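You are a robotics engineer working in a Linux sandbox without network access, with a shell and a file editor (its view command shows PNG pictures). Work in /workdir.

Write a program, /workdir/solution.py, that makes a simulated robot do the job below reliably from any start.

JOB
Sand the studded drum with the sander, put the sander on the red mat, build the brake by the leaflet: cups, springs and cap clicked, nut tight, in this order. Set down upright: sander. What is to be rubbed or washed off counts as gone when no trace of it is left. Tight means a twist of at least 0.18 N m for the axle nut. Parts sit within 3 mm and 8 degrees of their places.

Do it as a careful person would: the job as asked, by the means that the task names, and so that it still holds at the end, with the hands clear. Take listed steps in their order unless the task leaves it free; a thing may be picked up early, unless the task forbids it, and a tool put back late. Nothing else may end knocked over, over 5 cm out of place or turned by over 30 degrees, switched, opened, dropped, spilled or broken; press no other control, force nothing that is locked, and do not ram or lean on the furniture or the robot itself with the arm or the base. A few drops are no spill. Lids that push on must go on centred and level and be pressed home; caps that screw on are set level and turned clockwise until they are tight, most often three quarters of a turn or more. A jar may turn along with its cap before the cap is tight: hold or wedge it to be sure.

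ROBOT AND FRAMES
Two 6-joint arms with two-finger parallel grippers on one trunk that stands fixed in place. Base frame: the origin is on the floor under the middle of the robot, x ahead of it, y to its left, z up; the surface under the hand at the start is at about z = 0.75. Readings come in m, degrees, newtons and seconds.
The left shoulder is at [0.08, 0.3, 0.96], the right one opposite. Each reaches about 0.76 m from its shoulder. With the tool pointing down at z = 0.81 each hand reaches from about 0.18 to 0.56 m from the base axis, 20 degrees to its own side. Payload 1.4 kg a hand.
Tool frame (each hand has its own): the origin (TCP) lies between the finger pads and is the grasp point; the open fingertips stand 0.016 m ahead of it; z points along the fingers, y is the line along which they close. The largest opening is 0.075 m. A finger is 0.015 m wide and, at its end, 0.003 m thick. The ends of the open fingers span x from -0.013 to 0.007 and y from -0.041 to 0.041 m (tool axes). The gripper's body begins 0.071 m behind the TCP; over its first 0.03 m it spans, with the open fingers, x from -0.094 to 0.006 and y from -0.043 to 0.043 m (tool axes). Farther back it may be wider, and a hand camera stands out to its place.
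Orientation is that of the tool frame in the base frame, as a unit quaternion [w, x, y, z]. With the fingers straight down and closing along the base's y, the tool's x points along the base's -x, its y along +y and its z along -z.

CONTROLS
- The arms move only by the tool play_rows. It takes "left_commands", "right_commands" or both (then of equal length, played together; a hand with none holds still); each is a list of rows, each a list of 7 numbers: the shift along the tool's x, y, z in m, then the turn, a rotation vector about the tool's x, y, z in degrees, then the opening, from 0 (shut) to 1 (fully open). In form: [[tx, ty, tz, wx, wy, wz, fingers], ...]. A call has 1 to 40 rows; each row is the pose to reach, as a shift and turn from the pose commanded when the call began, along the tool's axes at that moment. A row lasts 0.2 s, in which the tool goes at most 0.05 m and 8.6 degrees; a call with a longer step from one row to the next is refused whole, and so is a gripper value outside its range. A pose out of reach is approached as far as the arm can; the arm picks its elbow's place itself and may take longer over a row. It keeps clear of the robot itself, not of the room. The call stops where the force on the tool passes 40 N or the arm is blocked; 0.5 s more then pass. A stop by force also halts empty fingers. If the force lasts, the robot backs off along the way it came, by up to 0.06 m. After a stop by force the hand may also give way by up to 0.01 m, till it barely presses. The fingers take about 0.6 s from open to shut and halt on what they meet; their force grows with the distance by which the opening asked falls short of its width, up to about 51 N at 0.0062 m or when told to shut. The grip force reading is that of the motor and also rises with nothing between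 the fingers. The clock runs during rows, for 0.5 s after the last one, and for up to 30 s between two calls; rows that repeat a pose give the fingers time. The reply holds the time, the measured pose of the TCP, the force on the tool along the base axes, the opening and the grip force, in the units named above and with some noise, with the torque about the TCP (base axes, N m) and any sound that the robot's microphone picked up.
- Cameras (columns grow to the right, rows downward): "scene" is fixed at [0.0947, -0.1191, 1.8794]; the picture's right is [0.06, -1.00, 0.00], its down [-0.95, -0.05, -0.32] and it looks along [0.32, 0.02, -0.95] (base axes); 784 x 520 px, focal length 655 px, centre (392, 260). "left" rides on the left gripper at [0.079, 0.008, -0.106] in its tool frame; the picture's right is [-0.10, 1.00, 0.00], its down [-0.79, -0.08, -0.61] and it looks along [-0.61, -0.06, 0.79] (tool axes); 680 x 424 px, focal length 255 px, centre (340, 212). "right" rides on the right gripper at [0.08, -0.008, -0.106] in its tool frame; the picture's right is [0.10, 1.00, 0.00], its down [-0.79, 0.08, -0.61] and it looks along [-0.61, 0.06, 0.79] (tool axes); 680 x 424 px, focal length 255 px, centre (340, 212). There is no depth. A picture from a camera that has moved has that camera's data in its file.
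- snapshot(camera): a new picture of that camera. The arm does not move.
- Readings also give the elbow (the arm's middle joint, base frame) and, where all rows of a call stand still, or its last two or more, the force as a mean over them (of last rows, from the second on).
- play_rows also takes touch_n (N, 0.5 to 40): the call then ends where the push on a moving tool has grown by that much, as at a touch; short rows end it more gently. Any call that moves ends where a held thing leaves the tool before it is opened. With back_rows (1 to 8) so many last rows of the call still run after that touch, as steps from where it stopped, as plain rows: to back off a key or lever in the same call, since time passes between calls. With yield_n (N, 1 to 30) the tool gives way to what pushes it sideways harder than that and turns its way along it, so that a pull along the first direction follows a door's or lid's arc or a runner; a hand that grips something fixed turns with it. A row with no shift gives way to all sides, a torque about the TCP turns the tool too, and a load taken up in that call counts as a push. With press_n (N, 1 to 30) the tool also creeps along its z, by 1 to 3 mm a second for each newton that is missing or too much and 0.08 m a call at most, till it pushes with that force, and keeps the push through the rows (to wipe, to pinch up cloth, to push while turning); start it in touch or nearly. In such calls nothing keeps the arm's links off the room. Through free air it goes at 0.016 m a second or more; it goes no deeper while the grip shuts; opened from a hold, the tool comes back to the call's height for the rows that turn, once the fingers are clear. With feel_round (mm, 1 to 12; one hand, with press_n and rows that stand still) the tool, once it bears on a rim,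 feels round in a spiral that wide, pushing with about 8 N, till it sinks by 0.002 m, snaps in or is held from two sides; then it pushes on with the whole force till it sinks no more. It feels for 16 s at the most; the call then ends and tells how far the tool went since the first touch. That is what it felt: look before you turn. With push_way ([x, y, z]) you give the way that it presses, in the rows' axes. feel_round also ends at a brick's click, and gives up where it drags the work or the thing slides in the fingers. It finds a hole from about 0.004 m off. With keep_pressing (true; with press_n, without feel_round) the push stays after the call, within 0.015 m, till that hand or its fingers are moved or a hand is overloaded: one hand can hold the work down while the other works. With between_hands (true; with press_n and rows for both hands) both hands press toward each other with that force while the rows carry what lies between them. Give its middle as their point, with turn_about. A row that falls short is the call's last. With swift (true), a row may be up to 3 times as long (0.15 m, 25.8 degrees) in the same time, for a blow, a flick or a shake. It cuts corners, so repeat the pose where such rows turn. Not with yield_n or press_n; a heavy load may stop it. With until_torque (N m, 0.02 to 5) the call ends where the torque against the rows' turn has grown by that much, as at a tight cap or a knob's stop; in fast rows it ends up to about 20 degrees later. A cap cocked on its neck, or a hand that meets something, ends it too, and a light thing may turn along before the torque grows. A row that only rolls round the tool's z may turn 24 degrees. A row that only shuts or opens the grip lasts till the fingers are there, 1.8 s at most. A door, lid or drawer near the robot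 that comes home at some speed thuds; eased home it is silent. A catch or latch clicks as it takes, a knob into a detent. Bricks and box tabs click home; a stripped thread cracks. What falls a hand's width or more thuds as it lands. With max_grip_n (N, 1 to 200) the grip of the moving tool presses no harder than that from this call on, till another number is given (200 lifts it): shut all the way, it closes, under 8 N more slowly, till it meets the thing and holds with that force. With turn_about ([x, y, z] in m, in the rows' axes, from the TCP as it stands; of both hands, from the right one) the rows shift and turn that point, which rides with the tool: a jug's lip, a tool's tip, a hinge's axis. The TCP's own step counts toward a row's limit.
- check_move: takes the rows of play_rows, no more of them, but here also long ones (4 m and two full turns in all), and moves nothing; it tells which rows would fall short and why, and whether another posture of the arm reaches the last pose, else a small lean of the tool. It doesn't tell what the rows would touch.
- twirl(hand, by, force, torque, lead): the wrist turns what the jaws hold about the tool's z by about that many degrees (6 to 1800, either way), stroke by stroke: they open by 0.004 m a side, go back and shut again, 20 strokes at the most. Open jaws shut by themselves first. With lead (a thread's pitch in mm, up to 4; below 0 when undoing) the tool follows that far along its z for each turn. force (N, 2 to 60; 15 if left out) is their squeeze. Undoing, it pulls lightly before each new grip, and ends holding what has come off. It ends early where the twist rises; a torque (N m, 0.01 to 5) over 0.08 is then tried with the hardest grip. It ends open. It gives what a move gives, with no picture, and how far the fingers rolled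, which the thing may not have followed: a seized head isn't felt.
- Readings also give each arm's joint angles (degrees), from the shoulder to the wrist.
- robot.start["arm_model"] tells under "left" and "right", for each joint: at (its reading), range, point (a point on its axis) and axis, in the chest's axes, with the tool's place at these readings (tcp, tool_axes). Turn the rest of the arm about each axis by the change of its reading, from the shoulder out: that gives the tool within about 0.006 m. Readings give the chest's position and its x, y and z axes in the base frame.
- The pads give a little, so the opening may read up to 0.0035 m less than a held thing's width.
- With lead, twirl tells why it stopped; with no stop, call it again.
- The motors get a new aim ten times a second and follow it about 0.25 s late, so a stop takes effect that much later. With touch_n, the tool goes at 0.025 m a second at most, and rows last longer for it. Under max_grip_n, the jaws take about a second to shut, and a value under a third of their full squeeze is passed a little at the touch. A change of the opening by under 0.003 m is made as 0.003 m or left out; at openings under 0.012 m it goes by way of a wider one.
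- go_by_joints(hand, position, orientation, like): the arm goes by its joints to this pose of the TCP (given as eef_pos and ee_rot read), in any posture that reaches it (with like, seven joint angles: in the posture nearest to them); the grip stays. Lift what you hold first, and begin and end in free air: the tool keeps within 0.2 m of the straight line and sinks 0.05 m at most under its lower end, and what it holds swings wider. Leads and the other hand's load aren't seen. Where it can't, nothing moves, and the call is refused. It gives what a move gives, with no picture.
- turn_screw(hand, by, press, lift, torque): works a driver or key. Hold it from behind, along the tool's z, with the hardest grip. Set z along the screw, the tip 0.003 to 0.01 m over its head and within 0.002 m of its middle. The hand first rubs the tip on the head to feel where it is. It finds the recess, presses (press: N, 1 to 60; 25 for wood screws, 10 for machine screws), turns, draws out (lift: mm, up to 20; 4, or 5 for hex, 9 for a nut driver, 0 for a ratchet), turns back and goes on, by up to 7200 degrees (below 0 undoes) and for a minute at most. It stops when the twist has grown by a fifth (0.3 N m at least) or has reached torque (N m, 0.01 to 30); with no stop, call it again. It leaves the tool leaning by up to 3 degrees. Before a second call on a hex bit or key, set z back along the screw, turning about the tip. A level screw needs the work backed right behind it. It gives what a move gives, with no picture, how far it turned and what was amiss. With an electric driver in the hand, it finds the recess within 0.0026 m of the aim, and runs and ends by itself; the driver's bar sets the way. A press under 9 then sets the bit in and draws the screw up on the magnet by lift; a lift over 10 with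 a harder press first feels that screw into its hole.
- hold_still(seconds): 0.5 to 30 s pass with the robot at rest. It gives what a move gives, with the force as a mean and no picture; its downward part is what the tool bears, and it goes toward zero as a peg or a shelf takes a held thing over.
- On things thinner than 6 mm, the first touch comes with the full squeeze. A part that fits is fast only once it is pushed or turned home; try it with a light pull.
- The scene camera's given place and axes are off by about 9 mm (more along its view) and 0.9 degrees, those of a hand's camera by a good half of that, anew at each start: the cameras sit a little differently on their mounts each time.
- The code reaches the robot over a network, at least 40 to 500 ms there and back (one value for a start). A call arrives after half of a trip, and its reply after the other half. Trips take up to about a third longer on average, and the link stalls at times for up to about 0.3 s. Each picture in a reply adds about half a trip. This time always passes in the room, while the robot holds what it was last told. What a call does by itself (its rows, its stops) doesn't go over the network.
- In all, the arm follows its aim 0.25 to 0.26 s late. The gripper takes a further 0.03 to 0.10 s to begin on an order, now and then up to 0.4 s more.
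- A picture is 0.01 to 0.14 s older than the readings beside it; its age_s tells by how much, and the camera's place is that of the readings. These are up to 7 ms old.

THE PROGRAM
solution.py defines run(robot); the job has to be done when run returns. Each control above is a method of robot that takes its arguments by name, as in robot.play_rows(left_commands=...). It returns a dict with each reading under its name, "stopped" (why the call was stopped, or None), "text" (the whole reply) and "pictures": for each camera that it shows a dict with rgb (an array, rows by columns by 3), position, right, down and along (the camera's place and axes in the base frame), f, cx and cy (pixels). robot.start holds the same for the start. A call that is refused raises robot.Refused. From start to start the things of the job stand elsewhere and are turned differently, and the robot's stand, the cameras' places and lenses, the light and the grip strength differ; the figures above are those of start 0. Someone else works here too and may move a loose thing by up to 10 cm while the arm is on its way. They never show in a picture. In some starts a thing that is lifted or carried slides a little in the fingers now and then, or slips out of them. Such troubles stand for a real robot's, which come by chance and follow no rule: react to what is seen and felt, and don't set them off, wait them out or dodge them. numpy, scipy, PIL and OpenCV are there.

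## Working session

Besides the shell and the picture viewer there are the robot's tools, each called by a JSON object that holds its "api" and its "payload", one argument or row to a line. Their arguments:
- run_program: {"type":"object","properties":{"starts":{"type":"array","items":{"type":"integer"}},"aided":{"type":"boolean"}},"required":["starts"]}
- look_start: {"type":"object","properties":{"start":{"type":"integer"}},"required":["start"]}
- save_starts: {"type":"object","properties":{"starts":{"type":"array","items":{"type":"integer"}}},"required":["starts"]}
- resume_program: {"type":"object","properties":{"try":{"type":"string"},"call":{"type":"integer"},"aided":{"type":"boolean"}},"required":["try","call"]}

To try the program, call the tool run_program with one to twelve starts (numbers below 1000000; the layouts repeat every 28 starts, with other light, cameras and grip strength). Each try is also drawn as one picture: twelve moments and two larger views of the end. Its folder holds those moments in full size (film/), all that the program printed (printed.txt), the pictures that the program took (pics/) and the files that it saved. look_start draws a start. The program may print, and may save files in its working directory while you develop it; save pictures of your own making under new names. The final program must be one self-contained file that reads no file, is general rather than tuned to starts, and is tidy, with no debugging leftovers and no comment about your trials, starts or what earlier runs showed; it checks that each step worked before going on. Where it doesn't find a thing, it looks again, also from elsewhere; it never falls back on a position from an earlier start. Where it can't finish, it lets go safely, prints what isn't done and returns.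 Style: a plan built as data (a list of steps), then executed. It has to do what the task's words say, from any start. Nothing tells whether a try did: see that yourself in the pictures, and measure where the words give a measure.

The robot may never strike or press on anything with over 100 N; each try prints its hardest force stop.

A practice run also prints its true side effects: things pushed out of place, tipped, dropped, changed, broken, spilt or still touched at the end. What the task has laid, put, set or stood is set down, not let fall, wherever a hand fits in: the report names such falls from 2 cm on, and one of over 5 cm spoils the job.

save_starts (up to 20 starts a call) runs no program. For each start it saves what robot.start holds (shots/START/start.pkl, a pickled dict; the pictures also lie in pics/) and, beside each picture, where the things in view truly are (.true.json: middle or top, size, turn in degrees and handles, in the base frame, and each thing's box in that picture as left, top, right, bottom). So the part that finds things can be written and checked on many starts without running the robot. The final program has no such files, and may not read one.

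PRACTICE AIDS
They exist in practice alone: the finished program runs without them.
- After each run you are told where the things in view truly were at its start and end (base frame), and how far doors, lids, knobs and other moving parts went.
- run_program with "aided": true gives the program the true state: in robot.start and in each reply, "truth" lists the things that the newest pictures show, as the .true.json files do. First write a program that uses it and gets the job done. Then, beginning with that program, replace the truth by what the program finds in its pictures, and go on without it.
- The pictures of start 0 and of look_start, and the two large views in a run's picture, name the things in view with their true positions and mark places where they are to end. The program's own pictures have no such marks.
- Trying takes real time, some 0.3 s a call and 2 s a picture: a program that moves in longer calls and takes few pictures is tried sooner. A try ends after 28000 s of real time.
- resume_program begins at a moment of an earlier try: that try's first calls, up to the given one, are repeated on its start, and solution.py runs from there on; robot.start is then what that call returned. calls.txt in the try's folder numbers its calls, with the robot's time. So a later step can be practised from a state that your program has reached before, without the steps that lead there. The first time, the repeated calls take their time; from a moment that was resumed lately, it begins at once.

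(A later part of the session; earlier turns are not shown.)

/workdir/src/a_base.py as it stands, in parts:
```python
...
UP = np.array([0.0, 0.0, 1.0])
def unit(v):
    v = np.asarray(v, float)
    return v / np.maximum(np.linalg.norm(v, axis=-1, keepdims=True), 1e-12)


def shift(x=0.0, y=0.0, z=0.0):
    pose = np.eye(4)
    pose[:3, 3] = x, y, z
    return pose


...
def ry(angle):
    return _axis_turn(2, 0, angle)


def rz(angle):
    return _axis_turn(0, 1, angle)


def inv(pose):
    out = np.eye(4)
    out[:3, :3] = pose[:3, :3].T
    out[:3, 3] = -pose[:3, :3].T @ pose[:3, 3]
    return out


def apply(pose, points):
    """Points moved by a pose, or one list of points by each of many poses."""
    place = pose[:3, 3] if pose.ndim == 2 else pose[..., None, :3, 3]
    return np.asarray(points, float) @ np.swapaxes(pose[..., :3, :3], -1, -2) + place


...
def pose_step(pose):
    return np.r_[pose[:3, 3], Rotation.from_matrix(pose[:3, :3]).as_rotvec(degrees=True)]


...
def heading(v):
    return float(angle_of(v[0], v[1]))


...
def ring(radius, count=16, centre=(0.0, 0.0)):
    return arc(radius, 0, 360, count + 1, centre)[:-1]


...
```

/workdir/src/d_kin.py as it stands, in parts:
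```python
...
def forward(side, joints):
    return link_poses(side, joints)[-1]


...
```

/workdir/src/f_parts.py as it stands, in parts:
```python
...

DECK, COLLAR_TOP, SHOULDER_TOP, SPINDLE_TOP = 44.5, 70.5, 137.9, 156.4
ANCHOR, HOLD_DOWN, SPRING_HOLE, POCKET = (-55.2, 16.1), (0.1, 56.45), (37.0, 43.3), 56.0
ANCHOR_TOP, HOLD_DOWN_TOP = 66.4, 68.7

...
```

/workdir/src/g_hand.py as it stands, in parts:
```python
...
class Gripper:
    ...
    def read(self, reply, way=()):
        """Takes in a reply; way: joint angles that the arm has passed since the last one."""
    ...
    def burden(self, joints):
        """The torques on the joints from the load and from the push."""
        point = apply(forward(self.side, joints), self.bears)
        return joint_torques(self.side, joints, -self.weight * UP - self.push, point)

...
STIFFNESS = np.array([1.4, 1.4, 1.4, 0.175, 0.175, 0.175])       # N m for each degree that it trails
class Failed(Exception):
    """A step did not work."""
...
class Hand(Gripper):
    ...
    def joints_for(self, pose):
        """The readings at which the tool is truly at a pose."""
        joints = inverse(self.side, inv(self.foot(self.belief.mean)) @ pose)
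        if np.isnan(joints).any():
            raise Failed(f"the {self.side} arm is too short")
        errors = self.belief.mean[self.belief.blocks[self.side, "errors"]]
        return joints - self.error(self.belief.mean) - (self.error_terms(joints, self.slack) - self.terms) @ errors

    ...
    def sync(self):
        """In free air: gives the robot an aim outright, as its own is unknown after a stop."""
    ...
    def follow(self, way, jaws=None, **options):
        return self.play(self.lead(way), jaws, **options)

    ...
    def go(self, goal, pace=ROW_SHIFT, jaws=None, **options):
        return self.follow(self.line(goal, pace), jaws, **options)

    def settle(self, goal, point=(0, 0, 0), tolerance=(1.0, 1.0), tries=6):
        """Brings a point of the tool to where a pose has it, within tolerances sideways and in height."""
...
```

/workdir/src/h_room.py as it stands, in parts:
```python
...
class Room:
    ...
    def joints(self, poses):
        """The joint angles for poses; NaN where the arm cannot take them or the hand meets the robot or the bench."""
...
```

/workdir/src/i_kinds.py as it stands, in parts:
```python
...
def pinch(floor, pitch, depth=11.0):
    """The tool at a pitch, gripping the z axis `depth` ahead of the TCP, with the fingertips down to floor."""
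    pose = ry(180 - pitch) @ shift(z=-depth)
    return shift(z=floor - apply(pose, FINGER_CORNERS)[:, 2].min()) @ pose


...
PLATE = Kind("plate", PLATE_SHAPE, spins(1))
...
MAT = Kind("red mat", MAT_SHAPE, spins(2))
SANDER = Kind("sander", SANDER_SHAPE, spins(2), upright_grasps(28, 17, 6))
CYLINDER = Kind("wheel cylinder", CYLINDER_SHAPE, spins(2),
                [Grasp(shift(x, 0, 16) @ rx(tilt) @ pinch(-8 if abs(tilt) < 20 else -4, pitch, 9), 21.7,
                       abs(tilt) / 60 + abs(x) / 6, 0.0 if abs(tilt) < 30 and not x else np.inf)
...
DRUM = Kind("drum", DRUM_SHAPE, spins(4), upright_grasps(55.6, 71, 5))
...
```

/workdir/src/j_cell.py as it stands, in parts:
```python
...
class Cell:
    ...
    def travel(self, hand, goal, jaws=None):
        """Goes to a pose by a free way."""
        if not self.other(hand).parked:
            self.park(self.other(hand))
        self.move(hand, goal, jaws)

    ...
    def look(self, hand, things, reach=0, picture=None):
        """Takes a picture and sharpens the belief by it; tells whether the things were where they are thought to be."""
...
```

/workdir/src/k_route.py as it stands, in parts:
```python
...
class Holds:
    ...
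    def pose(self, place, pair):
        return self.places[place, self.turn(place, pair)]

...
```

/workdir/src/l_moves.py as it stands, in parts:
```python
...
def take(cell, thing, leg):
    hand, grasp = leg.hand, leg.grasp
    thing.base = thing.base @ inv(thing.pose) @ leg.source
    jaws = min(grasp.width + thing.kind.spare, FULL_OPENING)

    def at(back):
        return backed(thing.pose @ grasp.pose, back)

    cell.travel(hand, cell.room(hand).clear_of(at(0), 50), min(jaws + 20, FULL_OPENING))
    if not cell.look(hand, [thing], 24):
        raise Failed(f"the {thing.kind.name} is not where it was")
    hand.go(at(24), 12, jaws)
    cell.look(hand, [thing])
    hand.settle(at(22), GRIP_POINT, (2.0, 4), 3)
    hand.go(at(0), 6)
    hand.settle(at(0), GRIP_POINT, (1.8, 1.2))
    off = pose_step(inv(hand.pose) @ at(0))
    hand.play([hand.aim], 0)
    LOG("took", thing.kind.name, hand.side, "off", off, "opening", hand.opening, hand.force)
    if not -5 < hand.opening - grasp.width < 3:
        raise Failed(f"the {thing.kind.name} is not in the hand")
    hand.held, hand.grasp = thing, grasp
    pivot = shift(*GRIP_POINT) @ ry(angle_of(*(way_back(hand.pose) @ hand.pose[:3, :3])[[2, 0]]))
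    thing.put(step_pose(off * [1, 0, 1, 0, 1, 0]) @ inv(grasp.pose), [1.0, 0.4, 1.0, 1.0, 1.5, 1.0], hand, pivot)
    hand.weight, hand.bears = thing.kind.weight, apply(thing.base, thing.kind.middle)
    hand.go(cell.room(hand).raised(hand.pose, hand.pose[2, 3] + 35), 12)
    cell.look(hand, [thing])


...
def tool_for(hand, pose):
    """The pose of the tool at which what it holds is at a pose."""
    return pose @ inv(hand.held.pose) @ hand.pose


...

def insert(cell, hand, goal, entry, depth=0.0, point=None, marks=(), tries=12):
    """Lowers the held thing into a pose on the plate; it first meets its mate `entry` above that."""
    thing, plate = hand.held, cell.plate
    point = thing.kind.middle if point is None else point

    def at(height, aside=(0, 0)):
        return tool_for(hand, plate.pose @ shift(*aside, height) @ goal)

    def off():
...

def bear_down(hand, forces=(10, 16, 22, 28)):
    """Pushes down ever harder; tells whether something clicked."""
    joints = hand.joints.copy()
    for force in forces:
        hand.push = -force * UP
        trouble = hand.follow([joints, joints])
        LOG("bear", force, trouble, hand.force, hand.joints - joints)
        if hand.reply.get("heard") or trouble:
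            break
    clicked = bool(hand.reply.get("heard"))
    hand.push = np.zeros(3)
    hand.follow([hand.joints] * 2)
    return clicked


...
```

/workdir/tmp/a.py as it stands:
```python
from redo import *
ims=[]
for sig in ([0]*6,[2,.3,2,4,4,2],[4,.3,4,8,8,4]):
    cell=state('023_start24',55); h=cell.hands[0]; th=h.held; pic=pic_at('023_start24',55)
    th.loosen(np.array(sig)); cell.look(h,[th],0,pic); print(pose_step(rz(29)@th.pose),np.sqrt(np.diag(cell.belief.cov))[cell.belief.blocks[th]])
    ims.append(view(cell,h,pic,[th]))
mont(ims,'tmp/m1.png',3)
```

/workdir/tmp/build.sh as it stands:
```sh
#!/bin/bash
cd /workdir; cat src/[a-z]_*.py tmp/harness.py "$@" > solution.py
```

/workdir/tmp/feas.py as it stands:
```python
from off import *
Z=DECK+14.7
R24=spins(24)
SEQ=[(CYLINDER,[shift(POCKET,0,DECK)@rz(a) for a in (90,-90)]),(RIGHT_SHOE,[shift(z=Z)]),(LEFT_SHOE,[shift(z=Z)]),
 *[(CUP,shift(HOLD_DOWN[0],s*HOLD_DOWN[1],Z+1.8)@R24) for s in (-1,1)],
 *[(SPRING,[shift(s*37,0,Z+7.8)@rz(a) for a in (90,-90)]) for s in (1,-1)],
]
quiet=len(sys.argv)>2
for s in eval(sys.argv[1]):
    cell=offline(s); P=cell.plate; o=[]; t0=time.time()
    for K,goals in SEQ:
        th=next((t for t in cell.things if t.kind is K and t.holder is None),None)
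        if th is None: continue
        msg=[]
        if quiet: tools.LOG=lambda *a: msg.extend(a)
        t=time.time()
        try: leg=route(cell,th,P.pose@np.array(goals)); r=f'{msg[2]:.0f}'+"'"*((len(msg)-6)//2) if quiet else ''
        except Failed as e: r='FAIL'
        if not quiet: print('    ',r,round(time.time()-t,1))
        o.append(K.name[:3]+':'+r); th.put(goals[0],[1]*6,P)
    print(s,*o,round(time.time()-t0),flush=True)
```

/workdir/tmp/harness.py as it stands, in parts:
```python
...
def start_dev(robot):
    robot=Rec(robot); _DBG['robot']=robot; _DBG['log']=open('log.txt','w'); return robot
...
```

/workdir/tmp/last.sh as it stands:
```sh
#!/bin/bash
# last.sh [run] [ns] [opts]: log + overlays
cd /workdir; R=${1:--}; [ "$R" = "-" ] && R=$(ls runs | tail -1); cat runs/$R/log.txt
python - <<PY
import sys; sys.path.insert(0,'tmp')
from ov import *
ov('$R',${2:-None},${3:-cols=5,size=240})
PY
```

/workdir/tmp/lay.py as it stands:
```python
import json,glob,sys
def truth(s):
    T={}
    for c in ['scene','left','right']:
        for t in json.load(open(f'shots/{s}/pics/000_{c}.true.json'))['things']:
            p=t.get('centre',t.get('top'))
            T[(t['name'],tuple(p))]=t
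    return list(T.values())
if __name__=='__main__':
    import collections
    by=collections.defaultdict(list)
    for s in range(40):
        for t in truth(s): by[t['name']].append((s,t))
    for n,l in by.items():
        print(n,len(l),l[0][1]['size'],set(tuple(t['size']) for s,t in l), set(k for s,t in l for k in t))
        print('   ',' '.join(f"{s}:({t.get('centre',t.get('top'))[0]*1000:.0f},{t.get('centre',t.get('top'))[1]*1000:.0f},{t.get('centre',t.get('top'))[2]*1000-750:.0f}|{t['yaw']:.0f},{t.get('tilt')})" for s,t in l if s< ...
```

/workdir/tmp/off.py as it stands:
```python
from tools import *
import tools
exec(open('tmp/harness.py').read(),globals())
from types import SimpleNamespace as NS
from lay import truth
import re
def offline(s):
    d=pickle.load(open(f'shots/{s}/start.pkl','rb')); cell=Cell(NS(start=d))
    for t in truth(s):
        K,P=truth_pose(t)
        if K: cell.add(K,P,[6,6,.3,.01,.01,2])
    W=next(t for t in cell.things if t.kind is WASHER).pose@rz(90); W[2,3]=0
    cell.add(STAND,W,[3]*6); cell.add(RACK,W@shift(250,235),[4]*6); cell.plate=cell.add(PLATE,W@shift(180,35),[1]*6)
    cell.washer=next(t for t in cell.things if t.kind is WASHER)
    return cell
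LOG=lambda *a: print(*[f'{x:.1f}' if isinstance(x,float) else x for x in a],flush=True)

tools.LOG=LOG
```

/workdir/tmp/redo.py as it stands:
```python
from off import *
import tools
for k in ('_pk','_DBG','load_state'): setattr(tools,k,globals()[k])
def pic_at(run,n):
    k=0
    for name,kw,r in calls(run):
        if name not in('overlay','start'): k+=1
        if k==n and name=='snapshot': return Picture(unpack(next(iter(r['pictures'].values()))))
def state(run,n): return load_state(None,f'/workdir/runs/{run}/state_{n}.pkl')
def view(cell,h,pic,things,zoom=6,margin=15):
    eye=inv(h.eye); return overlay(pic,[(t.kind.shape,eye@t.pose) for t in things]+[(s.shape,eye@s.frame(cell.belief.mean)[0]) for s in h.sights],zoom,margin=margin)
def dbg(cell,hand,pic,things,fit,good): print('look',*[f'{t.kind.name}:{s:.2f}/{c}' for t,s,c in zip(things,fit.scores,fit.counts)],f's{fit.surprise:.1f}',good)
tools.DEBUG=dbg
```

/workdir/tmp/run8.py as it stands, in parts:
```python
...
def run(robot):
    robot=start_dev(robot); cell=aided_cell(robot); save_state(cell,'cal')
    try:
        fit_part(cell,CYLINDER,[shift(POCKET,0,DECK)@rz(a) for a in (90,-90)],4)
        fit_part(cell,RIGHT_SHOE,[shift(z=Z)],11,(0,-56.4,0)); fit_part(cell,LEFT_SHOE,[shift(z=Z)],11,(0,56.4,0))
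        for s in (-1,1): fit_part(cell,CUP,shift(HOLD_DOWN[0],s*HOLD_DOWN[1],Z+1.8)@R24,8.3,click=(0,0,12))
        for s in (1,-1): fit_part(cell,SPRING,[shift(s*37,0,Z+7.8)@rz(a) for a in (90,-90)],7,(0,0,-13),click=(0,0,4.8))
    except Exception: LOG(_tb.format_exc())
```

View /workdir/start0/pics/000_scene.png

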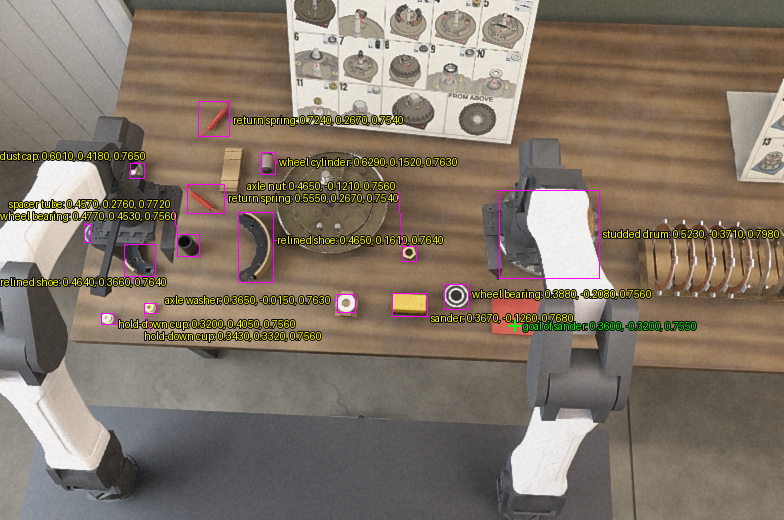

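```bash
cd /workdir && export OMP_NUM_THREADS=1 && sed -i '/^for k in/d' tmp/redo.py && cat >> tmp/off.py <<'EOF'
EOF
sed -i "s#^def state(run,n).*#import off\ndef state(run,n): return off.load_state(None,f'/workdir/runs/{run}/state_{n}.pkl')#" tmp/redo.py && python tmp/a.py; tail -32 runs/023_start24/log.txt | cut -c1-200
```

```text
look wheel cylinder:0.61/158 s1.2 True
[436.06 272.06  74.97   1.68  -2.35  -0.98] [0.69 0.26 0.43 1.02 1.49 0.93]
look wheel cylinder:0.63/162 s1.6 True
[436.59 273.1   75.29   5.74  -3.27  -1.01] [0.89 0.34 0.52 1.04 1.81 1.21]
look wheel cylinder:0.63/162 s1.2 True
[436.78 273.14  75.41   6.03  -3.68  -1.05] [0.94 0.35 0.55 1.05 1.93 1.29]
[55] look l wheel cylinder:0.61/158 f0.83 s1.8 
[55]    T ('wheel ', [514, 27, 87], -29.0, 5)
[55] route wheel cylinder 1.6 1 l0@[513  27  75]:0.0 l0@[600  70  44]:1.6
[55] grasp [ -6.9  -1.1  21.1   6.6 120.6  11.7]
[55] saved wheel cylinder held 55
[57] look l plate:0.66/521 wheel cylinder:0.60/160 f0.84 s3.2 
[57]    T ('wheel ', [599, 71, 73], -88.0, 5)
[59] look l plate:0.64/504 wheel cylinder:0.58/160 f0.84 s2.7 
[59]    T ('wheel ', [600, 70, 63], -89.0, 5)
[65] tap [-0.7  1.8  2.4] [-0.6  1.3  1.7] [-0.2  0.2  0.1] [-0.6  2.5  4. ]
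[71] tap [ 0.  -2.5  5.1] [ 0.9 -2.8  5.4] [ 0.4 -0.6 -0.3] [3.5 0.3 3.2]
[77] tap [0.3 0.4 5.2] [ 0.9 -0.7  4.7] [ 0.1 -0.4  0.1] [2.2 0.2 2.8]
[79] tap [-0.5 -0.3  5.8] [ 0.4 -0.6  4.6] [ 0.3 -0.2 -0.2] [-1.8  0.6  2.4]
[83] tap [-0.6  0.2  6.3] [-0.7  0.9  2. ] [-0.4  0.2  0.4] [2.9 1.2 4.1]
[87] tap [0.2 0.1 5.9] [-0.1  0.5  5.5] [-0.2  0.2  0. ] [0.5 2.  2. ]
[88] tap [-0.1  0.5  5.5] [-0.2  0.5  5.3] [-0.2  0.2  0.1] [-2.3  1.2  2.3]
[89] tap [-0.2  0.5  5.3] [-0.1  0.4  5.1] [-0.1  0.1  0. ] [2.1 2.5 3.4]
[90] tap [-0.1  0.4  5.1] [-1.1  0.5  2.1] [-0.5  0.2  0.1] [-3.   0.8  1.2]
[96] tap [-0.9  0.1  5.4] [-1.  -0.4  5. ] [-0.1 -0.2  0. ] [0.7 1.2 3.4]
[102] tap [-0.7 -0.3  6.9] [-1.4 -0.   6. ] [-0.4  0.  -0.1] [0.3 0.4 3.5]
[107] tap [0.1 0.2 6.5] [-0.3 -0.2  4.9] [-0.2 -0.2  0.3] [1.9 0.1 5.1]
[107] Traceback (most recent call last):
  File "solution.py", line 1582, in run
    fit_part(cell,CYLINDER,[shift(POCKET,0,DECK)@rz(a) for a in (90,-90)],4)
    ~~~~~~~~^^^^^^^^^^^^^^^^^^^^^^^^^^^^^^^^^^^^^^^^^^^^^^^^^^^^^^^^^^^^^^^^
  File "solution.py", line 1573, in fit_part
    insert(cell,h,goal,entry,above,pt); done=click is None
    ~~~~~~^^^^^^^^^^^^^^^^^^^^^^^^^^^^
  File "solution.py", line 1434, in insert
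    raise Failed(f"the {thing.kind.name} does not go in")
<run_path>.Failed: the wheel cylinder does not go in
```

```bash
cd /workdir && export OMP_NUM_THREADS=1 && python - <<'EOF'
import re
def sub(f,a,b):
    s=open(f).read(); assert a in s,(f,a); open(f,'w').write(s.replace(a,b))
sub('src/f_parts.py','SPINDLE_TOP = 44.5,','SPINDLE_TOP = 45.3,')
sub('src/f_parts.py','ANCHOR_TOP, HOLD_DOWN_TOP = 66.4, 68.7','ANCHOR_TOP, HOLD_DOWN_TOP, SHOE_WEB = 66.4, 68.7, 59.3')
sub('src/i_kinds.py','pinch(-8 if abs(tilt) < 20 else -4, pitch, 9)','pinch(-4 if tilt else -7, pitch, 9)')
sub('src/l_moves.py','[1.0, 0.4, 1.0, 1.0, 1.5, 1.0], hand, pivot)','[1.5, 0.6, 1.5, 3.0, 3.0, 1.5], hand, pivot)')
s=open('src/l_moves.py').read()
i=s.index('def insert('); j=s.index('def bear_down')
s=s[:i]+'''def insert(cell, hand, goal, entry, depth=0.0, point=None, marks=()):
    """Lowers the held thing into a pose on the plate, or to a depth above it; it first meets its mate at `entry`."""
    thing, plate = hand.held, cell.plate
    point = thing.kind.middle if point is None else point

    def at(height, aside=(0, 0)):
        return tool_for(hand, plate.pose @ shift(*aside, height) @ goal)

    def off():
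        return apply(inv(plate.pose) @ thing.pose, point) - apply(goal, point)

    def feel(radius):
        hand.push = np.zeros(3)
        hand.go(at(entry + 5), 8)
        cell.look(hand, [plate, thing, *marks])
        hand.settle(at(entry + 3), apply(inv(hand.pose) @ thing.pose, point), (0.7, 2), 5)
        hand.push = -3.0 * UP
        for asides in [np.zeros((3, 2)), *np.split(ring(radius / 2, 8), 2), *np.split(ring(radius, 12), 3)]:
            hand.follow([hand.joints_for(at(entry - 1.5, aside)) for aside in asides])
            LOG("tap", off(), pose_step(inv(plate.pose @ goal) @ thing.pose)[3:], hand.force)
            if off()[2] < max(entry - 3.5, (entry + depth) / 2):
                return True
        return False

    cell.travel(hand, at(entry + 20))
    cell.look(hand, [plate, thing, *marks])
    if not any(feel(radius) for radius in (1.5, 2.0, 3.0)):
        raise Failed(f"the {thing.kind.name} does not go in")
    hand.go(at(depth - 1), 5)
    LOG("in", off(), hand.force)
    cell.look(hand, [plate, thing, *marks])
    LOG("in", off(), pose_step(inv(plate.pose @ goal) @ thing.pose)[3:])


'''+s[j:]
open('src/l_moves.py','w').write(s)
s=open('tmp/run8.py').read().replace('Z=DECK+14.7','Z=SHOE_WEB').replace('Z+1.8)@R24,8.3','Z+2.1)@R24,7.3')
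open('tmp/run8.py','w').write(s)
sub('tmp/feas.py','Z=DECK+14.7','Z=SHOE_WEB')
EOF
tmp/build.sh tmp/run8.py; python - <<'EOF'
import sys; sys.path.insert(0,'tmp')
from off import *
for s in range(28):
    c=offline(s); o=[]
    for K in (DRUM,SANDER,MAT,PLATE):
        t=next((t for t in c.things if t.kind is K),None)
        o.append(f"{K.name[:4]} {t.pose[0,3]:.0f},{t.pose[1,3]:.0f}/{heading(t.pose[:3,0]):.0f}" if t else '-')
    print(s,*o,sep='  ')
EOF
```

```text
0  drum 523,-371/101  sand 367,-126/-90  red  360,-320/-90  plat 545,20/0
1  drum 565,-189/-159  sand 335,-40/-12  red  360,-270/-90  plat 545,70/0
2  drum 456,-133/-69  sand 227,-125/-100  red  260,-220/-90  plat 445,120/0
3  drum 500,-48/147  sand 309,84/87  red  310,-120/-90  plat 495,220/0
4  drum 544,-273/36  sand 358,-43/-68  red  410,-220/-90  plat 595,120/0
5  drum 573,-327/-104  sand 331,-212/-19  red  360,-320/-90  plat 545,20/0
6  drum 525,-188/90  sand 333,-4/89  red  310,-220/-90  plat 495,120/0
7  drum 547,-283/-92  sand 370,-52/-5  red  360,-270/-90  plat 545,70/0
8  drum 518,-310/7  sand 327,-130/-166  red  310,-320/-90  plat 495,20/0
9  drum 511,-270/-90  sand 325,-170/-1  red  310,-320/-90  plat 495,20/0
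10  drum 531,-201/92  sand 375,-229/-90  red  310,-270/-90  plat 495,70/0
11  drum 463,-282/15  sand 303,-164/72  red  310,-320/-90  plat 495,20/0
12  drum 506,-179/-5  sand 342,-161/21  red  310,-270/-90  plat 495,70/0
13  drum 444,-170/-126  sand 256,-91/-95  red  260,-220/-90  plat 445,120/0
14  drum 547,-264/-1  sand 456,-97/5  red  360,-220/-90  plat 545,120/0
15  drum 502,-172/12  sand 277,-119/-70  red  310,-220/-90  plat 495,120/0
16  drum 518,-207/66  sand 342,-94/43  red  360,-270/-90  plat 545,70/0
17  drum 620,-390/-63  sand 455,-292/-91  red  360,-370/-90  plat 545,-30/0
18  drum 483,-121/5  sand 309,-50/45  red  310,-170/-90  plat 495,170/0
19  drum 537,-225/85  sand 388,-52/132  red  360,-270/-90  plat 545,70/0
20  drum 481,-335/92  sand 311,-297/-95  -  plat 495,-80/0
21  drum 556,-184/153  sand 340,-103/-138  red  360,-220/-90  plat 545,120/0
22  drum 663,164/-116  sand 449,123/72  red  552,28/-45  plat 442,399/45
23  drum 497,-168/108  sand 285,-61/177  red  310,-220/-90  plat 495,120/0
24  drum 550,-166/51  sand 343,-138/-103  red  360,-270/-90  plat 545,70/0
25  drum 517,-157/177  sand 340,-28/-92  red  360,-170/-90  plat 545,170/0
26  drum 566,-295/-1  sand 357,-212/-152  red  360,-320/-90  plat 545,20/0
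27  drum 579,-204/-42  sand 392,-74/44  red  410,-220/-90  plat 595,120/0
```

{"api": "run_program", "payload": {
  "starts": [24],
  "aided": true
}}

```text
start 24: the program ran to its end; ended at 409 s after 302 calls; force stops 0; side effects: none; picture: runs/024_start24/film.png
truly, at the start (base frame, m): sander middle [0.343, -0.138, 0.768], turned -103.0 degrees; studded drum middle [0.55, -0.166, 0.798], turned 51.0 degrees; red mat top [0.36, -0.27, 0.755], turned -90.0 degrees; wheel cylinder middle [0.366, 0.378, 0.763], turned 72.0 degrees; relined shoe middle [0.484, 0.415, 0.764], turned 77.0 degrees; wheel bearing middle [0.345, 0.108, 0.756], turned -36.0 degrees; relined shoe middle [0.422, 0.275, 0.764], turned -97.0 degrees; wheel bearing middle [0.406, 0.184, 0.756], turned 49.0 degrees; spacer tube middle [0.425, 0.061, 0.772], turned -174.0 degrees; axle washer middle [0.365, 0.035, 0.763], turned -90.0 degrees; hold-down cup middle [0.533, 0.488, 0.756], turned -8.0 degrees; hold-down cup middle [0.375, 0.44, 0.756], turned -128.0 degrees; return spring middle [0.653, 0.217, 0.754], turned -140.0 degrees; return spring middle [0.625, 0.376, 0.754], turned -17.0 degrees; axle nut middle [0.384, -0.025, 0.756], turned -144.0 degrees; dust cap middle [0.639, 0.47, 0.765], turned 4.0 degrees
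truly, at the end (base frame, m): sander middle [0.343, -0.138, 0.768], turned -103.0 degrees; studded drum middle [0.55, -0.166, 0.798], turned 51.0 degrees; red mat top [0.36, -0.27, 0.755], turned -90.0 degrees; wheel cylinder middle [0.601, 0.07, 0.809], turned -89.0 degrees; relined shoe middle [0.545, 0.11, 0.809], turned 91.0 degrees; wheel bearing middle [0.345, 0.108, 0.756], turned -36.0 degrees; relined shoe middle [0.544, 0.031, 0.809], turned -90.0 degrees; wheel bearing middle [0.407, 0.184, 0.756], turned 50.0 degrees; spacer tube middle [0.425, 0.061, 0.772], turned -174.0 degrees; axle washer middle [0.365, 0.035, 0.763], turned -90.0 degrees; hold-down cup middle [0.545, 0.126, 0.817], turned -120.0 degrees; hold-down cup middle [0.545, 0.014, 0.818], turned -151.0 degrees; return spring middle [0.653, 0.217, 0.754], turned -140.0 degrees; return spring middle [0.582, 0.07, 0.813], turned 87.0 degrees; dust cap middle [0.639, 0.47, 0.765], turned 4.0 degrees; brake leaflet middle [0.834, 0.068, 0.883], turned -96.0 degrees
```

```bash
cd /workdir && grep -v '   T ' runs/024_start24/log.txt | grep -v 'look' | cut -c1-170 | tail -75
```

```text
[148] down [ 1.4 -1.1  0.2] [-2.8  2.   3.5]
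[152] route cup 4.7 207 r24@[425 -93   0]:1.2 r24@[544  14  61]:3.5
[164] took cup right off [ 0.2  0.8 -0.1 -0.1  0.  -0.1] opening 15.2 [1.5 0.5 0.9]
[166] route cup 3.7 134 r0@[426 -96  34]:0.0 r0@[544  14  61]:3.7
[166] grasp [ -7.7  -0.1  23.8   0.1 143.8   0.3]
[166] saved cup held 166
[176] tap [-0.4 -0.5  2.1] [ 0.   0.2 -0. ] [-0.2  0.5  0.4]
[177] in [-0.3 -0.5  2.2] [1.9 0.8 1. ]
[178] in [-0.9 -0.6  1.1] [ 0.6  0.  -0. ]
[182] end [-0.6  0.7  1.5  0.1  0.2  0. ]
[182] press 2.5 right 152.0
[189] bear 10 None [1.9 1.1 7.9] [ 0.2  0.2  0.2  0.4  0.  -0. ]
[190] bear 16 None [-2.2 -0.6 11.1] [-0.1  0.7 -0.5  1.3 -0.1 -0. ]
[191] bear 22 None [ 3.8  1.5 19.9] [ 0.2  0.5  0.7  0.6  0.  -0. ]
[192] bear 28 stopped in row 2 (right hand): the arm was blocked (hand on something outside); the commanded pose is now the measured one [-0.7  0.4 -0.2] [ 0.1 -0.6  1.3 
[195] saved cup 195
[195] route cup 2.4 117 l13@[533 488   0]:0.4 l13@[544 127  61]:2.0
[208] took cup left off [-1.4  0.2 -1.2 -0.  -0.2 -0. ] opening 15.6 [ 1.1 -0.3 -1.3]
[210] route cup 3.8 139 l0@[534 493  37]:0.0 l0@[513 299   0]:-0.1 l13@[513 299   0]:-0.1 l13@[544 127  61]:2.1
[215] down [-2.5  0.3 -0. ] [-0.6 -0.5  6.2]
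[219] route cup 2.4 118 l13@[511 299   0]:0.4 l13@[544 127  61]:2.0
[225] took cup left off [ 0.3  0.9  0.5 -0.1  0.2  0.1] opening 15.6 [ 0.2 -0.5  1.9]
[227] route cup 2.2 77 l0@[514 299  39]:0.0 l0@[544 127  61]:2.2
[227] grasp [ -5.5   0.   21.7  -0.4 151.5  -1.4]
[227] saved cup held 227
[235] tap [ 0.3 -0.6  8.9] [ 0.2 -0.2 -0.1] [2.5 0.7 8.2]
[236] tap [ 0.3 -0.3  9.1] [ 0.3 -0.1 -0.1] [ 1.9 -0.3  3.6]
[237] tap [ 0.4 -0.2  9.2] [-0.1  0.   0.3] [-2.4 -0.2  3.2]
[238] tap [0.7 0.  9.6] [ 0.1 -0.1  0.1] [ 0.4 -0.5  3.1]
[239] tap [ 0.2 -0.5  9. ] [ 0.5 -0.1  0.2] [-5.2  0.9  1.1]
[240] tap [ 0.7 -0.3  9.1] [-0.2 -0.   0.1] [-1.4  0.7  3.9]
[245] tap [-0.2  0.8  2. ] [ 0.2  0.5 -0.2] [ 1.2 -0.7  3.2]
[246] in [-0.2  0.8  1.2] [0.6 0.1 4.6]
[247] in [0.1 1.2 1.1] [-0.4  0.5  0. ]
[248] bear 10 None [-1.2 -0.6 10.1] [-0.1 -0.   0.3 -0.3  0.3  0.1]
[249] bear 16 None [-0.8  0.1 14.5] [ 0.2  0.6 -0.7  0.5  0.6 -0.2]
[250] HEARD snap
[250] bear 22 None [ 1.  -1.6 20.5] [-0.1  0.3  0.3 -0.3  0.7 -0. ]
[255] end [-1.3  0.4  0.7 -0.  -0.1  0. ]
[255] saved cup 255
[255] route spring 6.5 74 l470@[624 372   5]:1.5 l470@[398 184  17]:0.1 r94@[398 184  17]:0.8 r94@[581  71  66]:1.9
[261] took spring left off [ 0.6 -1.   0.9  0.3  0.6 -0. ] opening 8.3 [-3.8 -0.7  0.1]
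[263] route spring 5.1 48 l0@[625 374  37]:0.0 l0@[399 180  17]:0.5 r94@[399 180  17]:0.5 r94@[581  71  66]:2.0
[269] down [-1.5  1.2  0.3] [-1.1  0.4  7.1]
[273] route spring 3.2 36 r94@[398 182  17]:1.2 r94@[581  71  66]:2.0
[282] took spring right off [ 0.4 -0.2 -0.9  0.1 -0.3 -0.2] opening 8.5 [-1.3 -1.2  1.9]
[284] route spring 2.3 1 r0@[398 186  51]:0.0 r0@[581  71  66]:2.3
[284] grasp [-28.2   5.8  10.5 -12.8 134.3 -34.3]
[284] saved spring held 284
[293] tap [-1.  -2.1  1.4] [ 0.3  0.4 -0.5] [ 0.2 -0.5  3.9]
[294] in [-1.3 -0.5  0.3] [-2.8 -1.9  4.4]
[295] in [-1.  -1.1  0.6] [ 0.  -0.2  0.2]
[296] bear 10 stopped in row 3 (right hand): the arm was blocked (hand on something outside); the commanded pose is now the measured one [ 0.6 -0.9  0.2] [-0.1 -0.1 -0.2 
[302] end [ 0.4 -0.2  0.7  0.1  0.3 -2.4]
[302] press 4.2 left 126.0
[302] Traceback (most recent call last):
  File "solution.py", line 1587, in run
    for s in (1,-1): fit_part(cell,SPRING,[shift(s*37,0,Z+7.8)@rz(a) for a in (90,-90)],7,(0,0,-13),click=(0,0,4.8))
                     ~~~~~~~~^^^^^^^^^^^^^^^^^^^^^^^^^^^^^^^^^^^^^^^^^^^^^^^^^^^^^^^^^^^^^^^^^^^^^^^^^^^^^^^^^^^^^^^
  File "solution.py", line 1579, in fit_part
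    if not done: press(cell,th,click)
                 ~~~~~^^^^^^^^^^^^^^^
  File "solution.py", line 1472, in press
    cell.travel(hand, shift(z=20) @ goal, 0)
    ~~~~~~~~~~~^^^^^^^^^^^^^^^^^^^^^^^^^^^^^
  File "solution.py", line 1157, in travel
    self.park(self.other(hand))
    ~~~~~~~~~^^^^^^^^^^^^^^^^^^
  File "solution.py", line 1173, in park
    self.move(hand, tool_pose([260, s * 580, 220], s * 55, 28))
    ~~~~~~~~~^^^^^^^^^^^^^^^^^^^^^^^^^^^^^^^^^^^^^^^^^^^^^^^^^^
  File "solution.py", line 1164, in move
    raise Failed(f"no free way for the {hand.side} hand")
<run_path>.Failed: no free way for the right hand
```

```bash
cd /workdir && grep -n -E 'tap|\] in |end|bear|took' runs/024_start24/log.txt | cut -c1-130 | head -32; tmp/last.sh 024_start24 "[284,286,288,290,295,302]" "cols=3,size=380" >/dev/null; grep -A12 '^\[284\] saved' runs/024_start24/log.txt | cut -c1-150; grep -A1 '^\[302\] look' runs/024_start24/log.txt; cat tmp/ov.py
```

```text
19:[31] took wheel cylinder left off [ 0.1  1.7  0.6 -0.2  0.1 -0. ] opening 20.7 [ 1.7  0.6 -0.5]
33:[53] took wheel cylinder left off [-0.3  0.9  1.3 -0.1  0.2 -0.1] opening 20.7 [-0.5 -0.8  1.5]
43:[62] tap [ 0.6 -1.2  3. ] [ 0.5 -0.4 -0. ] [-0.8  1.   4.2]
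44:[63] tap [ 0.5 -0.8  4.4] [ 0.6 -0.3 -0.1] [2.8 0.5 2. ]
45:[64] tap [ 0.3 -0.7  3.6] [-0.  -0.1 -0.2] [-5.6 -0.6  3.9]
46:[65] tap [ 1.9 -1.1  4.2] [ 0.9 -0.4 -0.1] [ 3.7 -0.5  2.8]
47:[66] tap [ 1.5 -1.1  3.7] [ 1.1 -0.4  0.1] [-4.1  0.2  3.5]
48:[67] tap [ 2.2 -0.6  3.8] [ 0.2 -0.   0.1] [-3.7  0.1  3.4]
51:[75] tap [ 0.5  1.7 -0.4] [0.2 1.3 0.5] [-2.3  1.   2.3]
52:[76] in [ 0.8  1.7 -0.6] [-3.5  0.2  0.8]
55:[77] in [ 0.5  3.6 -1.5] [-0.6  0.9  0.4]
58:[81] end [-3.1  0.7 -0.1 -0.1 -0.1  0.3]
65:[90] took right shoe left off [-1.5  0.4 -0.  -0.   0.1 -0. ] opening 5.1 [-0.5 -0.7  3. ]
75:[102] tap [-1.1 -0.9  7.2] [-0.2  0.1 -0. ] [-1.  -1.4 -0.5]
76:[103] in [-0.8 -1.  -0.7] [-0.2 -2.8  6.5]
79:[104] in [-0.8  0.2 -0.5] [ 0.3 -0.1 -0.1]
82:[108] end [-1.2  0.7  0.6  0.  -0.1  0.2]
89:[116] took left shoe left off [-0.5  0.8  0.2 -0.   0.1 -0.1] opening 4.8 [ 0.2 -1.6  1.5]
99:[126] tap [-1.   0.8  2.8] [ 0.2  0.  -0.1] [ 1.6 -1.5 -0.2]
100:[127] in [-1.1  0.4  0. ] [0.4 0.7 4.4]
103:[128] in [-1.2  0.5  0.1] [-0.4  0.1  0.2]
106:[132] end [-0.7  0.3  0.4 -0.1 -0.2  0.6]
113:[139] took cup left off [ 0.5  0.3 -0.3  0.   0.4  0.1] opening 15.6 [-1.9 -0.5  1.8]
127:[164] took cup right off [ 0.2  0.8 -0.1 -0.1  0.  -0.1] opening 15.2 [1.5 0.5 0.9]
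137:[176] tap [-0.4 -0.5  2.1] [ 0.   0.2 -0. ] [-0.2  0.5  0.4]
138:[177] in [-0.3 -0.5  2.2] [1.9 0.8 1. ]
141:[178] in [-0.9 -0.6  1.1] [ 0.6  0.  -0. ]
144:[182] end [-0.6  0.7  1.5  0.1  0.2  0. ]
148:[189] bear 10 None [1.9 1.1 7.9] [ 0.2  0.2  0.2  0.4  0.  -0. ]
149:[190] bear 16 None [-2.2 -0.6 11.1] [-0.1  0.7 -0.5  1.3 -0.1 -0. ]
150:[191] bear 22 None [ 3.8  1.5 19.9] [ 0.2  0.5  0.7  0.6  0.  -0. ]
151:[192] bear 28 stopped in row 2 (right hand): the arm was blocked (hand on something outside); the commanded pose is now the me
[284] saved spring held 284
[286] look r plate:0.60/348 spring:0.76/76 f0.70 s2.6 
[286]    T ('return', [580, 71, 85], 90.0, 2)
[288] look r plate:0.60/358 spring:0.75/66 f0.62 s2.7 
[288]    T ('return', [581, 70, 71], 90.0, 1)
[293] tap [-1.  -2.1  1.4] [ 0.3  0.4 -0.5] [ 0.2 -0.5  3.9]
[294] in [-1.3 -0.5  0.3] [-2.8 -1.9  4.4]
[295] look r plate:0.61/277 spring:0.78/39 f0.53 s4.1 
[295]    T ('return', [581, 69, 63], 90.0, 1)
[295] in [-1.  -1.1  0.6] [ 0.  -0.2  0.2]
[296] bear 10 stopped in row 3 (right hand): the arm was blocked (hand on something outside); the commanded pose is now the measured one [ 0.6 -0.9  0
[302] look r plate:0.59/341 spring:0.82/116 f0.61 s4.9 
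[302]    T ('return', [582, 70, 63], 87.0, 0)
[302] look r plate:0.59/341 spring:0.82/116 f0.61 s4.9 
[302]    T ('return', [582, 70, 63], 87.0, 0)
import sys
from tools import *
def ov(run,ns=None,cols=4,size=300,which=-1,margin=25,out='tmp/m1.png',dots=True):
    C=calls(run); ims=[]; last=None
    for name,kw,r in C:
        if name=='snapshot': last=r
        if name=='overlay' and (ns is None or kw['n'] in ns):
            im=unpack(last['pictures'][kw['side']])['rgb'][...,::-1]; px=kw['px']
            k=[i for i,n in enumerate(kw['names']) if n!='plate' and len(px[i])] or [0]
            a=px[k[0]] if len(px[k[0]]) else np.array([[340,212.]]); a=a.clip(0,[680,424]); c=(a.min(0)+a.max(0))/2; r=np.ptp(a,axis=0).max()/2+margin; z=size/(2*r)
            M=np.array([[-1/z,0,c[0]+r],[0,-1/z,c[1]+r]]); o=cv2.warpAffine(im.copy(),M,(size,size),flags=cv2.INTER_CUBIC|cv2.WARP_INVERSE_MAP)
            o=(255*(o/255.)**.8).astype(np.uint8)
            for i,p in enumerate(px if dots else []):
                for q in p: cv2.circle(o,tuple(((c+r-q)*z*16).round().astype(int).tolist()),9,[(0,255,0),(255,0,255),(255,255,0),(0,200,255)][i%4],-1,cv2.LINE_AA,4)
            cv2.putText(o,str(kw['n'])+('' if kw['good'] else ' BAD'),(3,14),0,.5,(0,255,255),1); ims.append(o)
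    mont(ims,out,min(cols,len(ims)))
if __name__=='__main__':
    run=sys.argv[1] if sys.argv[1]!='-' else sorted(os.listdir('runs'))[-1]
    ov(run,[int(x) for x in sys.argv[2].split(',')] if len(sys.argv)>2 else None,**eval('dict('+(sys.argv[3] if len(sys.argv)>3 else '')+')'))
```

View /workdir/tmp/m1.png

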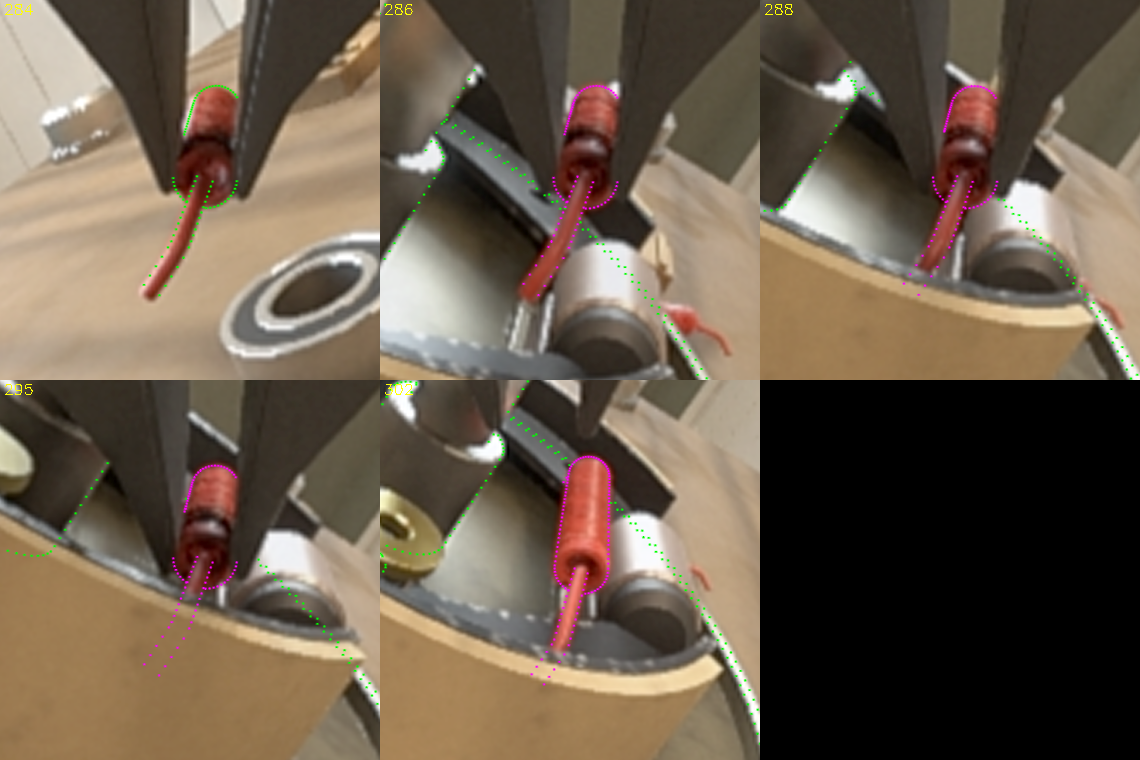

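```bash
cd /workdir && cat > tmp/run9.py <<'EOF'
def run(robot):
    robot=start_dev(robot); cell=Cell(robot); h=cell.hands[1]
    h.go(shift(z=50)@h.pose@ry(-15)); h.sync()
    for x,pitch,mode in [(420,10,0),(420,40,0),(590,28,0),(590,28,20),(620,48,0),(620,48,25),(590,28,'p'),(620,48,'p'),(620,48,'q')]:
        try:
            g=shift(x,-370,0)@rz(heading([x-60,-70]))@pinch(0,pitch,15)
            h.push=np.zeros(3); h.go(shift(z=50)@g,jaws=0); h.sync(); h.go(shift(z=10)@g); h.bears=np.array([0,0,16.]); h.push=-3*UP; h.go(shift(z=-5)@g,4); h.follow([h.joints]*2)
            q=h.joints.copy(); LOG('POSE',x,pitch,mode,q,h.force)
            out=unit(g[:3,2]*[1,1,0])
            if mode=='p':
                way=h.pose[:3,:3].T@-UP
                for k in range(3):
                    r=robot.play_rows(right_commands=[[0,0,0,0,0,0,0]]*25,press_n=30,push_way=way.tolist(),keep_pressing=True); h.read(r); LOG('press_n',r['stopped'],h.force,h.joints-q,r['text'][:150] if k==0 else '')
                h.aim=h.joints.copy(); h.synced=False
            elif mode=='q':
                for F in (16,24):
                    h.push=-F*UP; t=h.follow([q]); LOG('quick',F,t,h.force,h.aim-h.joints); 
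                    h.push=-3*UP; h.follow([q]*2)
            else:
                for F in range(6,42,3):
                    h.push=F*(-UP*np.cos(np.radians(mode))+out*np.sin(np.radians(mode))); aim=q+h.ahead+h.bias-h.burden(q)/STIFFNESS; last=h.joints.copy(); f0=h.force
                    t=h.follow([q]*2); e=pose_step(inv(forward('right',last))@forward('right',aim))
                    if t or F>=39: LOG(F,(t or '')[:45],'prev',f0,prev,'now',aim-last,np.linalg.norm(e[:3]),np.linalg.norm(e[3:]),'moved',last-q); break
                    prev=(aim-h.joints).round(1),np.linalg.norm(e[:3]).round(),np.linalg.norm(e[3:]).round()
            h.push=np.zeros(3); h.follow([h.joints]*2); h.go(shift(z=40)@h.pose)
        except Exception: LOG(_tb.format_exc()[-300:])
EOF
tmp/build.sh tmp/run9.py
```

```text
(no output)
```

{"api": "run_program", "payload": {
  "starts": [24]
}}

```text
start 24: the program ran to its end; ended at 148 s after 125 calls; force stops 3, the hardest at 40 N; side effects: none; picture: runs/025_start24/film.png
truly, at the start (base frame, m): sander middle [0.343, -0.138, 0.768], turned -103.0 degrees; studded drum middle [0.55, -0.166, 0.798], turned 51.0 degrees; red mat top [0.36, -0.27, 0.755], turned -90.0 degrees; wheel cylinder middle [0.366, 0.378, 0.763], turned 72.0 degrees; relined shoe middle [0.484, 0.415, 0.764], turned 77.0 degrees; wheel bearing middle [0.345, 0.108, 0.756], turned -36.0 degrees; relined shoe middle [0.422, 0.275, 0.764], turned -97.0 degrees; wheel bearing middle [0.406, 0.184, 0.756], turned 49.0 degrees; spacer tube middle [0.425, 0.061, 0.772], turned -174.0 degrees; axle washer middle [0.365, 0.035, 0.763], turned -90.0 degrees; hold-down cup middle [0.533, 0.488, 0.756], turned -8.0 degrees; hold-down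 cup middle [0.375, 0.44, 0.756], turned -128.0 degrees; return spring middle [0.653, 0.217, 0.754], turned -140.0 degrees; return spring middle [0.625, 0.376, 0.754], turned -17.0 degrees; axle nut middle [0.384, -0.025, 0.756], turned -144.0 degrees; dust cap middle [0.639, 0.47, 0.765], turned 4.0 degrees
truly, at the end (base frame, m): sander middle [0.343, -0.138, 0.768], turned -103.0 degrees; studded drum middle [0.55, -0.166, 0.798], turned 51.0 degrees; wheel cylinder middle [0.366, 0.378, 0.763], turned 72.0 degrees; relined shoe middle [0.484, 0.415, 0.764], turned 77.0 degrees; wheel bearing middle [0.345, 0.108, 0.756], turned -36.0 degrees; relined shoe middle [0.422, 0.275, 0.764], turned -97.0 degrees; wheel bearing middle [0.406, 0.184, 0.756], turned 49.0 degrees; spacer tube middle [0.425, 0.061, 0.772], turned -174.0 degrees; axle washer middle [0.365, 0.035, 0.763], turned -90.0 degrees; hold-down cup middle [0.533, 0.488, 0.756], turned -8.0 degrees; hold-down cup middle [0.375, 0.44, 0.756], turned -128.0 degrees; return spring middle [0.653, 0.217, 0.754], turned -140.0 degrees; return spring middle [0.625, 0.376, 0.754], turned -17.0 degrees; axle nut middle [0.384, -0.025, 0.756], turned -144.0 degrees; dust cap middle [0.639, 0.47, 0.765], turned 4.0 degrees; cork-lined disc middle [0.455, -0.5, 0.819], turned 0.0 degrees
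```

```bash
cd /workdir && cat runs/$(ls runs | tail -1)/log.txt | cut -c1-330
```

```text
[6] POSE 420 10 0 [-11.2  35.3 109.4  27.4  90.1  -0.1] [-0.7  0.7  6.2]
[18] 39  prev [ 2.4  1.1 29.2] (array([-0.2,  7. ,  4. , -1.3, -0.6, -0.2]), np.float64(71.0), np.float64(10.0)) now [-0.3  7.7  4.4 -1.4 -0.6 -0.4] 76.8 10.7 moved [-0.   0.7  0.1  0.   0.1 -0. ]
[24] POSE 420 40 0 [-10.7  21.3 144.5 -24.8  90.4  -0.1] [-4.9  0.8 14. ]
[31] 24 stopped in row 2 (right hand): the arm was bl prev [ 2.4  0.4 12.4] (array([ 0.5,  4.1,  4.5, 13.1, -0.9,  0.2]), np.float64(115.0), np.float64(22.0)) now [-0.2  4.8  3.8 15.2 -0.9  0.5] 123.1 23.9 moved [-0.2  0.1 -0.2  1.7  0.3  0. ]
[38] POSE 590 28 0 [-7.5 52.6 78.8 21.8 90.1  0.1] [-1.9  0.6  7.6]
[46] 27 stopped in row 2 (right hand): the arm was bl prev [ 1.9  0.5 18.5] (array([0.4, 7.4, 4.3, 9.4, 0.3, 0.4]), np.float64(129.0), np.float64(21.0)) now [-0.3  8.5  4.9 10.7 -0.5 -0.1] 143.2 24.0 moved [-0.1  0.5  0.3  0.6  0.1  0. ]
[53] POSE 590 28 20 [-7.3 52.5 79.2 21.2 90.4  0. ] [-0.5 -0.4  6.9]
[65] 39  prev [-7.7  1.  28.3] (array([-0.3,  9.3,  3. , -1.2, -1. ,  0.6]), np.float64(105.0), np.float64(11.0)) now [ 0.2 10.1  3.3 -1.4 -1.   0.6] 114.2 12.1 moved [ 0.1  0.4  0.5 -0.8  0.4 -0.1]
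[71] POSE 620 48 0 [ -7.1  48.4  97.6 -13.1  90.   -0.3] [-4.1  1.3  7.5]
[74] 12 stopped in row 2 (right hand): the arm was bl prev [ 0.7  0.8 11.9] (array([-0.4,  4.3,  1.7,  7.2,  0.2, -0.5]), np.float64(84.0), np.float64(13.0)) now [-0.2  4.4  3.6  9.9 -0.1 -0.5] 110.4 18.0 moved [ 0.   0.1 -0.1  0.5  0.1  0.1]
[81] POSE 620 48 25 [ -6.9  48.2  98.  -13.   90.2  -0.1] [-3.7 -0.2  7.1]
[93] 39  prev [-7.   1.9 24.6] (array([ 0.1,  8.9,  3.2, 10.6, -1. ,  0.6]), np.float64(149.0), np.float64(23.0)) now [-0.   9.7  3.8 11.6 -1.   0.6] 164.6 25.1 moved [-0.1  0.7  0.1  0.2  0.5 -0.1]
[99] POSE 590 28 p [-7.7 52.1 79.6 21.6 90.  -0.1] [-1.3  0.5  4.9]
[100] press_n None [-14.    2.   30.9] [-0.   0.9 -0.4 -0.2  0.  -0. ] clock: 107.2
left_eef_pos: [0.3989, 0.2963, 0.8861]
left_ee_rot: [0.005, 0.007, 1.0, -0.004]
left_ft_force: [0.2, 0.0, -0.8]
left_mean force: [0.01, 0
[101] press_n None [-13.5   2.5  32.1] [-0.   1.  -0.5 -0.   0.  -0. ] 
[102] press_n None [-13.8   2.2  31.2] [-0.   1.  -0.5 -0.   0.  -0. ] 
[109] POSE 620 48 p [ -7.2  48.6  97.8 -14.   89.8  -0.1] [-3.   0.8  9.3]
[110] press_n stopped in row 11 (right hand): the force on the tool passed its limit at 40 N (the readings are from after the stop); the commanded pose is now the measured one [-1.1  0.1  3.1] [ 0.1 -0.  -0.2 -0.   0.1  0.1] clock: 128.7
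left_eef_pos: [0.3988, 0.296, 0.8861]
left_ee_rot: [0.005, 0.007, 1.0, -0.004]
left_ft_force: [-0.7, -0.3, -1.3]
left_mean force: [-0.04,
[111] press_n stopped in row 10 (right hand): the force on the tool passed its limit at 40 N (the readings are from after the stop); the commanded pose is now the measured one [-0.4  0.4  1.3] [ 0.2  1.6 -0.6 -5.   0.   0.2] 
[112] press_n stopped in row 9 (right hand): the force on the tool passed its limit at 40 N (the readings are from after the stop); the commanded pose is now the measured one [-0.8  0.6  3. ] [  0.1   4.4  -2.1 -10.8  -0.2   0.1] 
[119] POSE 620 48 q [ -7.   48.2  98.2 -14.   90.1  -0.1] [-4.7 -0.1  8.2]
[120] quick 16 stopped in row 3 (right hand): the arm was blocked (hand on something outside); the commanded pose is now the measured one [-1.5 -0.8 -0.1] [0. 0. 0. 0. 0. 0.]
[122] quick 24 stopped in row 5 (right hand): the arm was blocked (hand on something outside); the commanded pose is now the measured one [-2.3 -0.1  1.1] [0. 0. 0. 0. 0. 0.]
```

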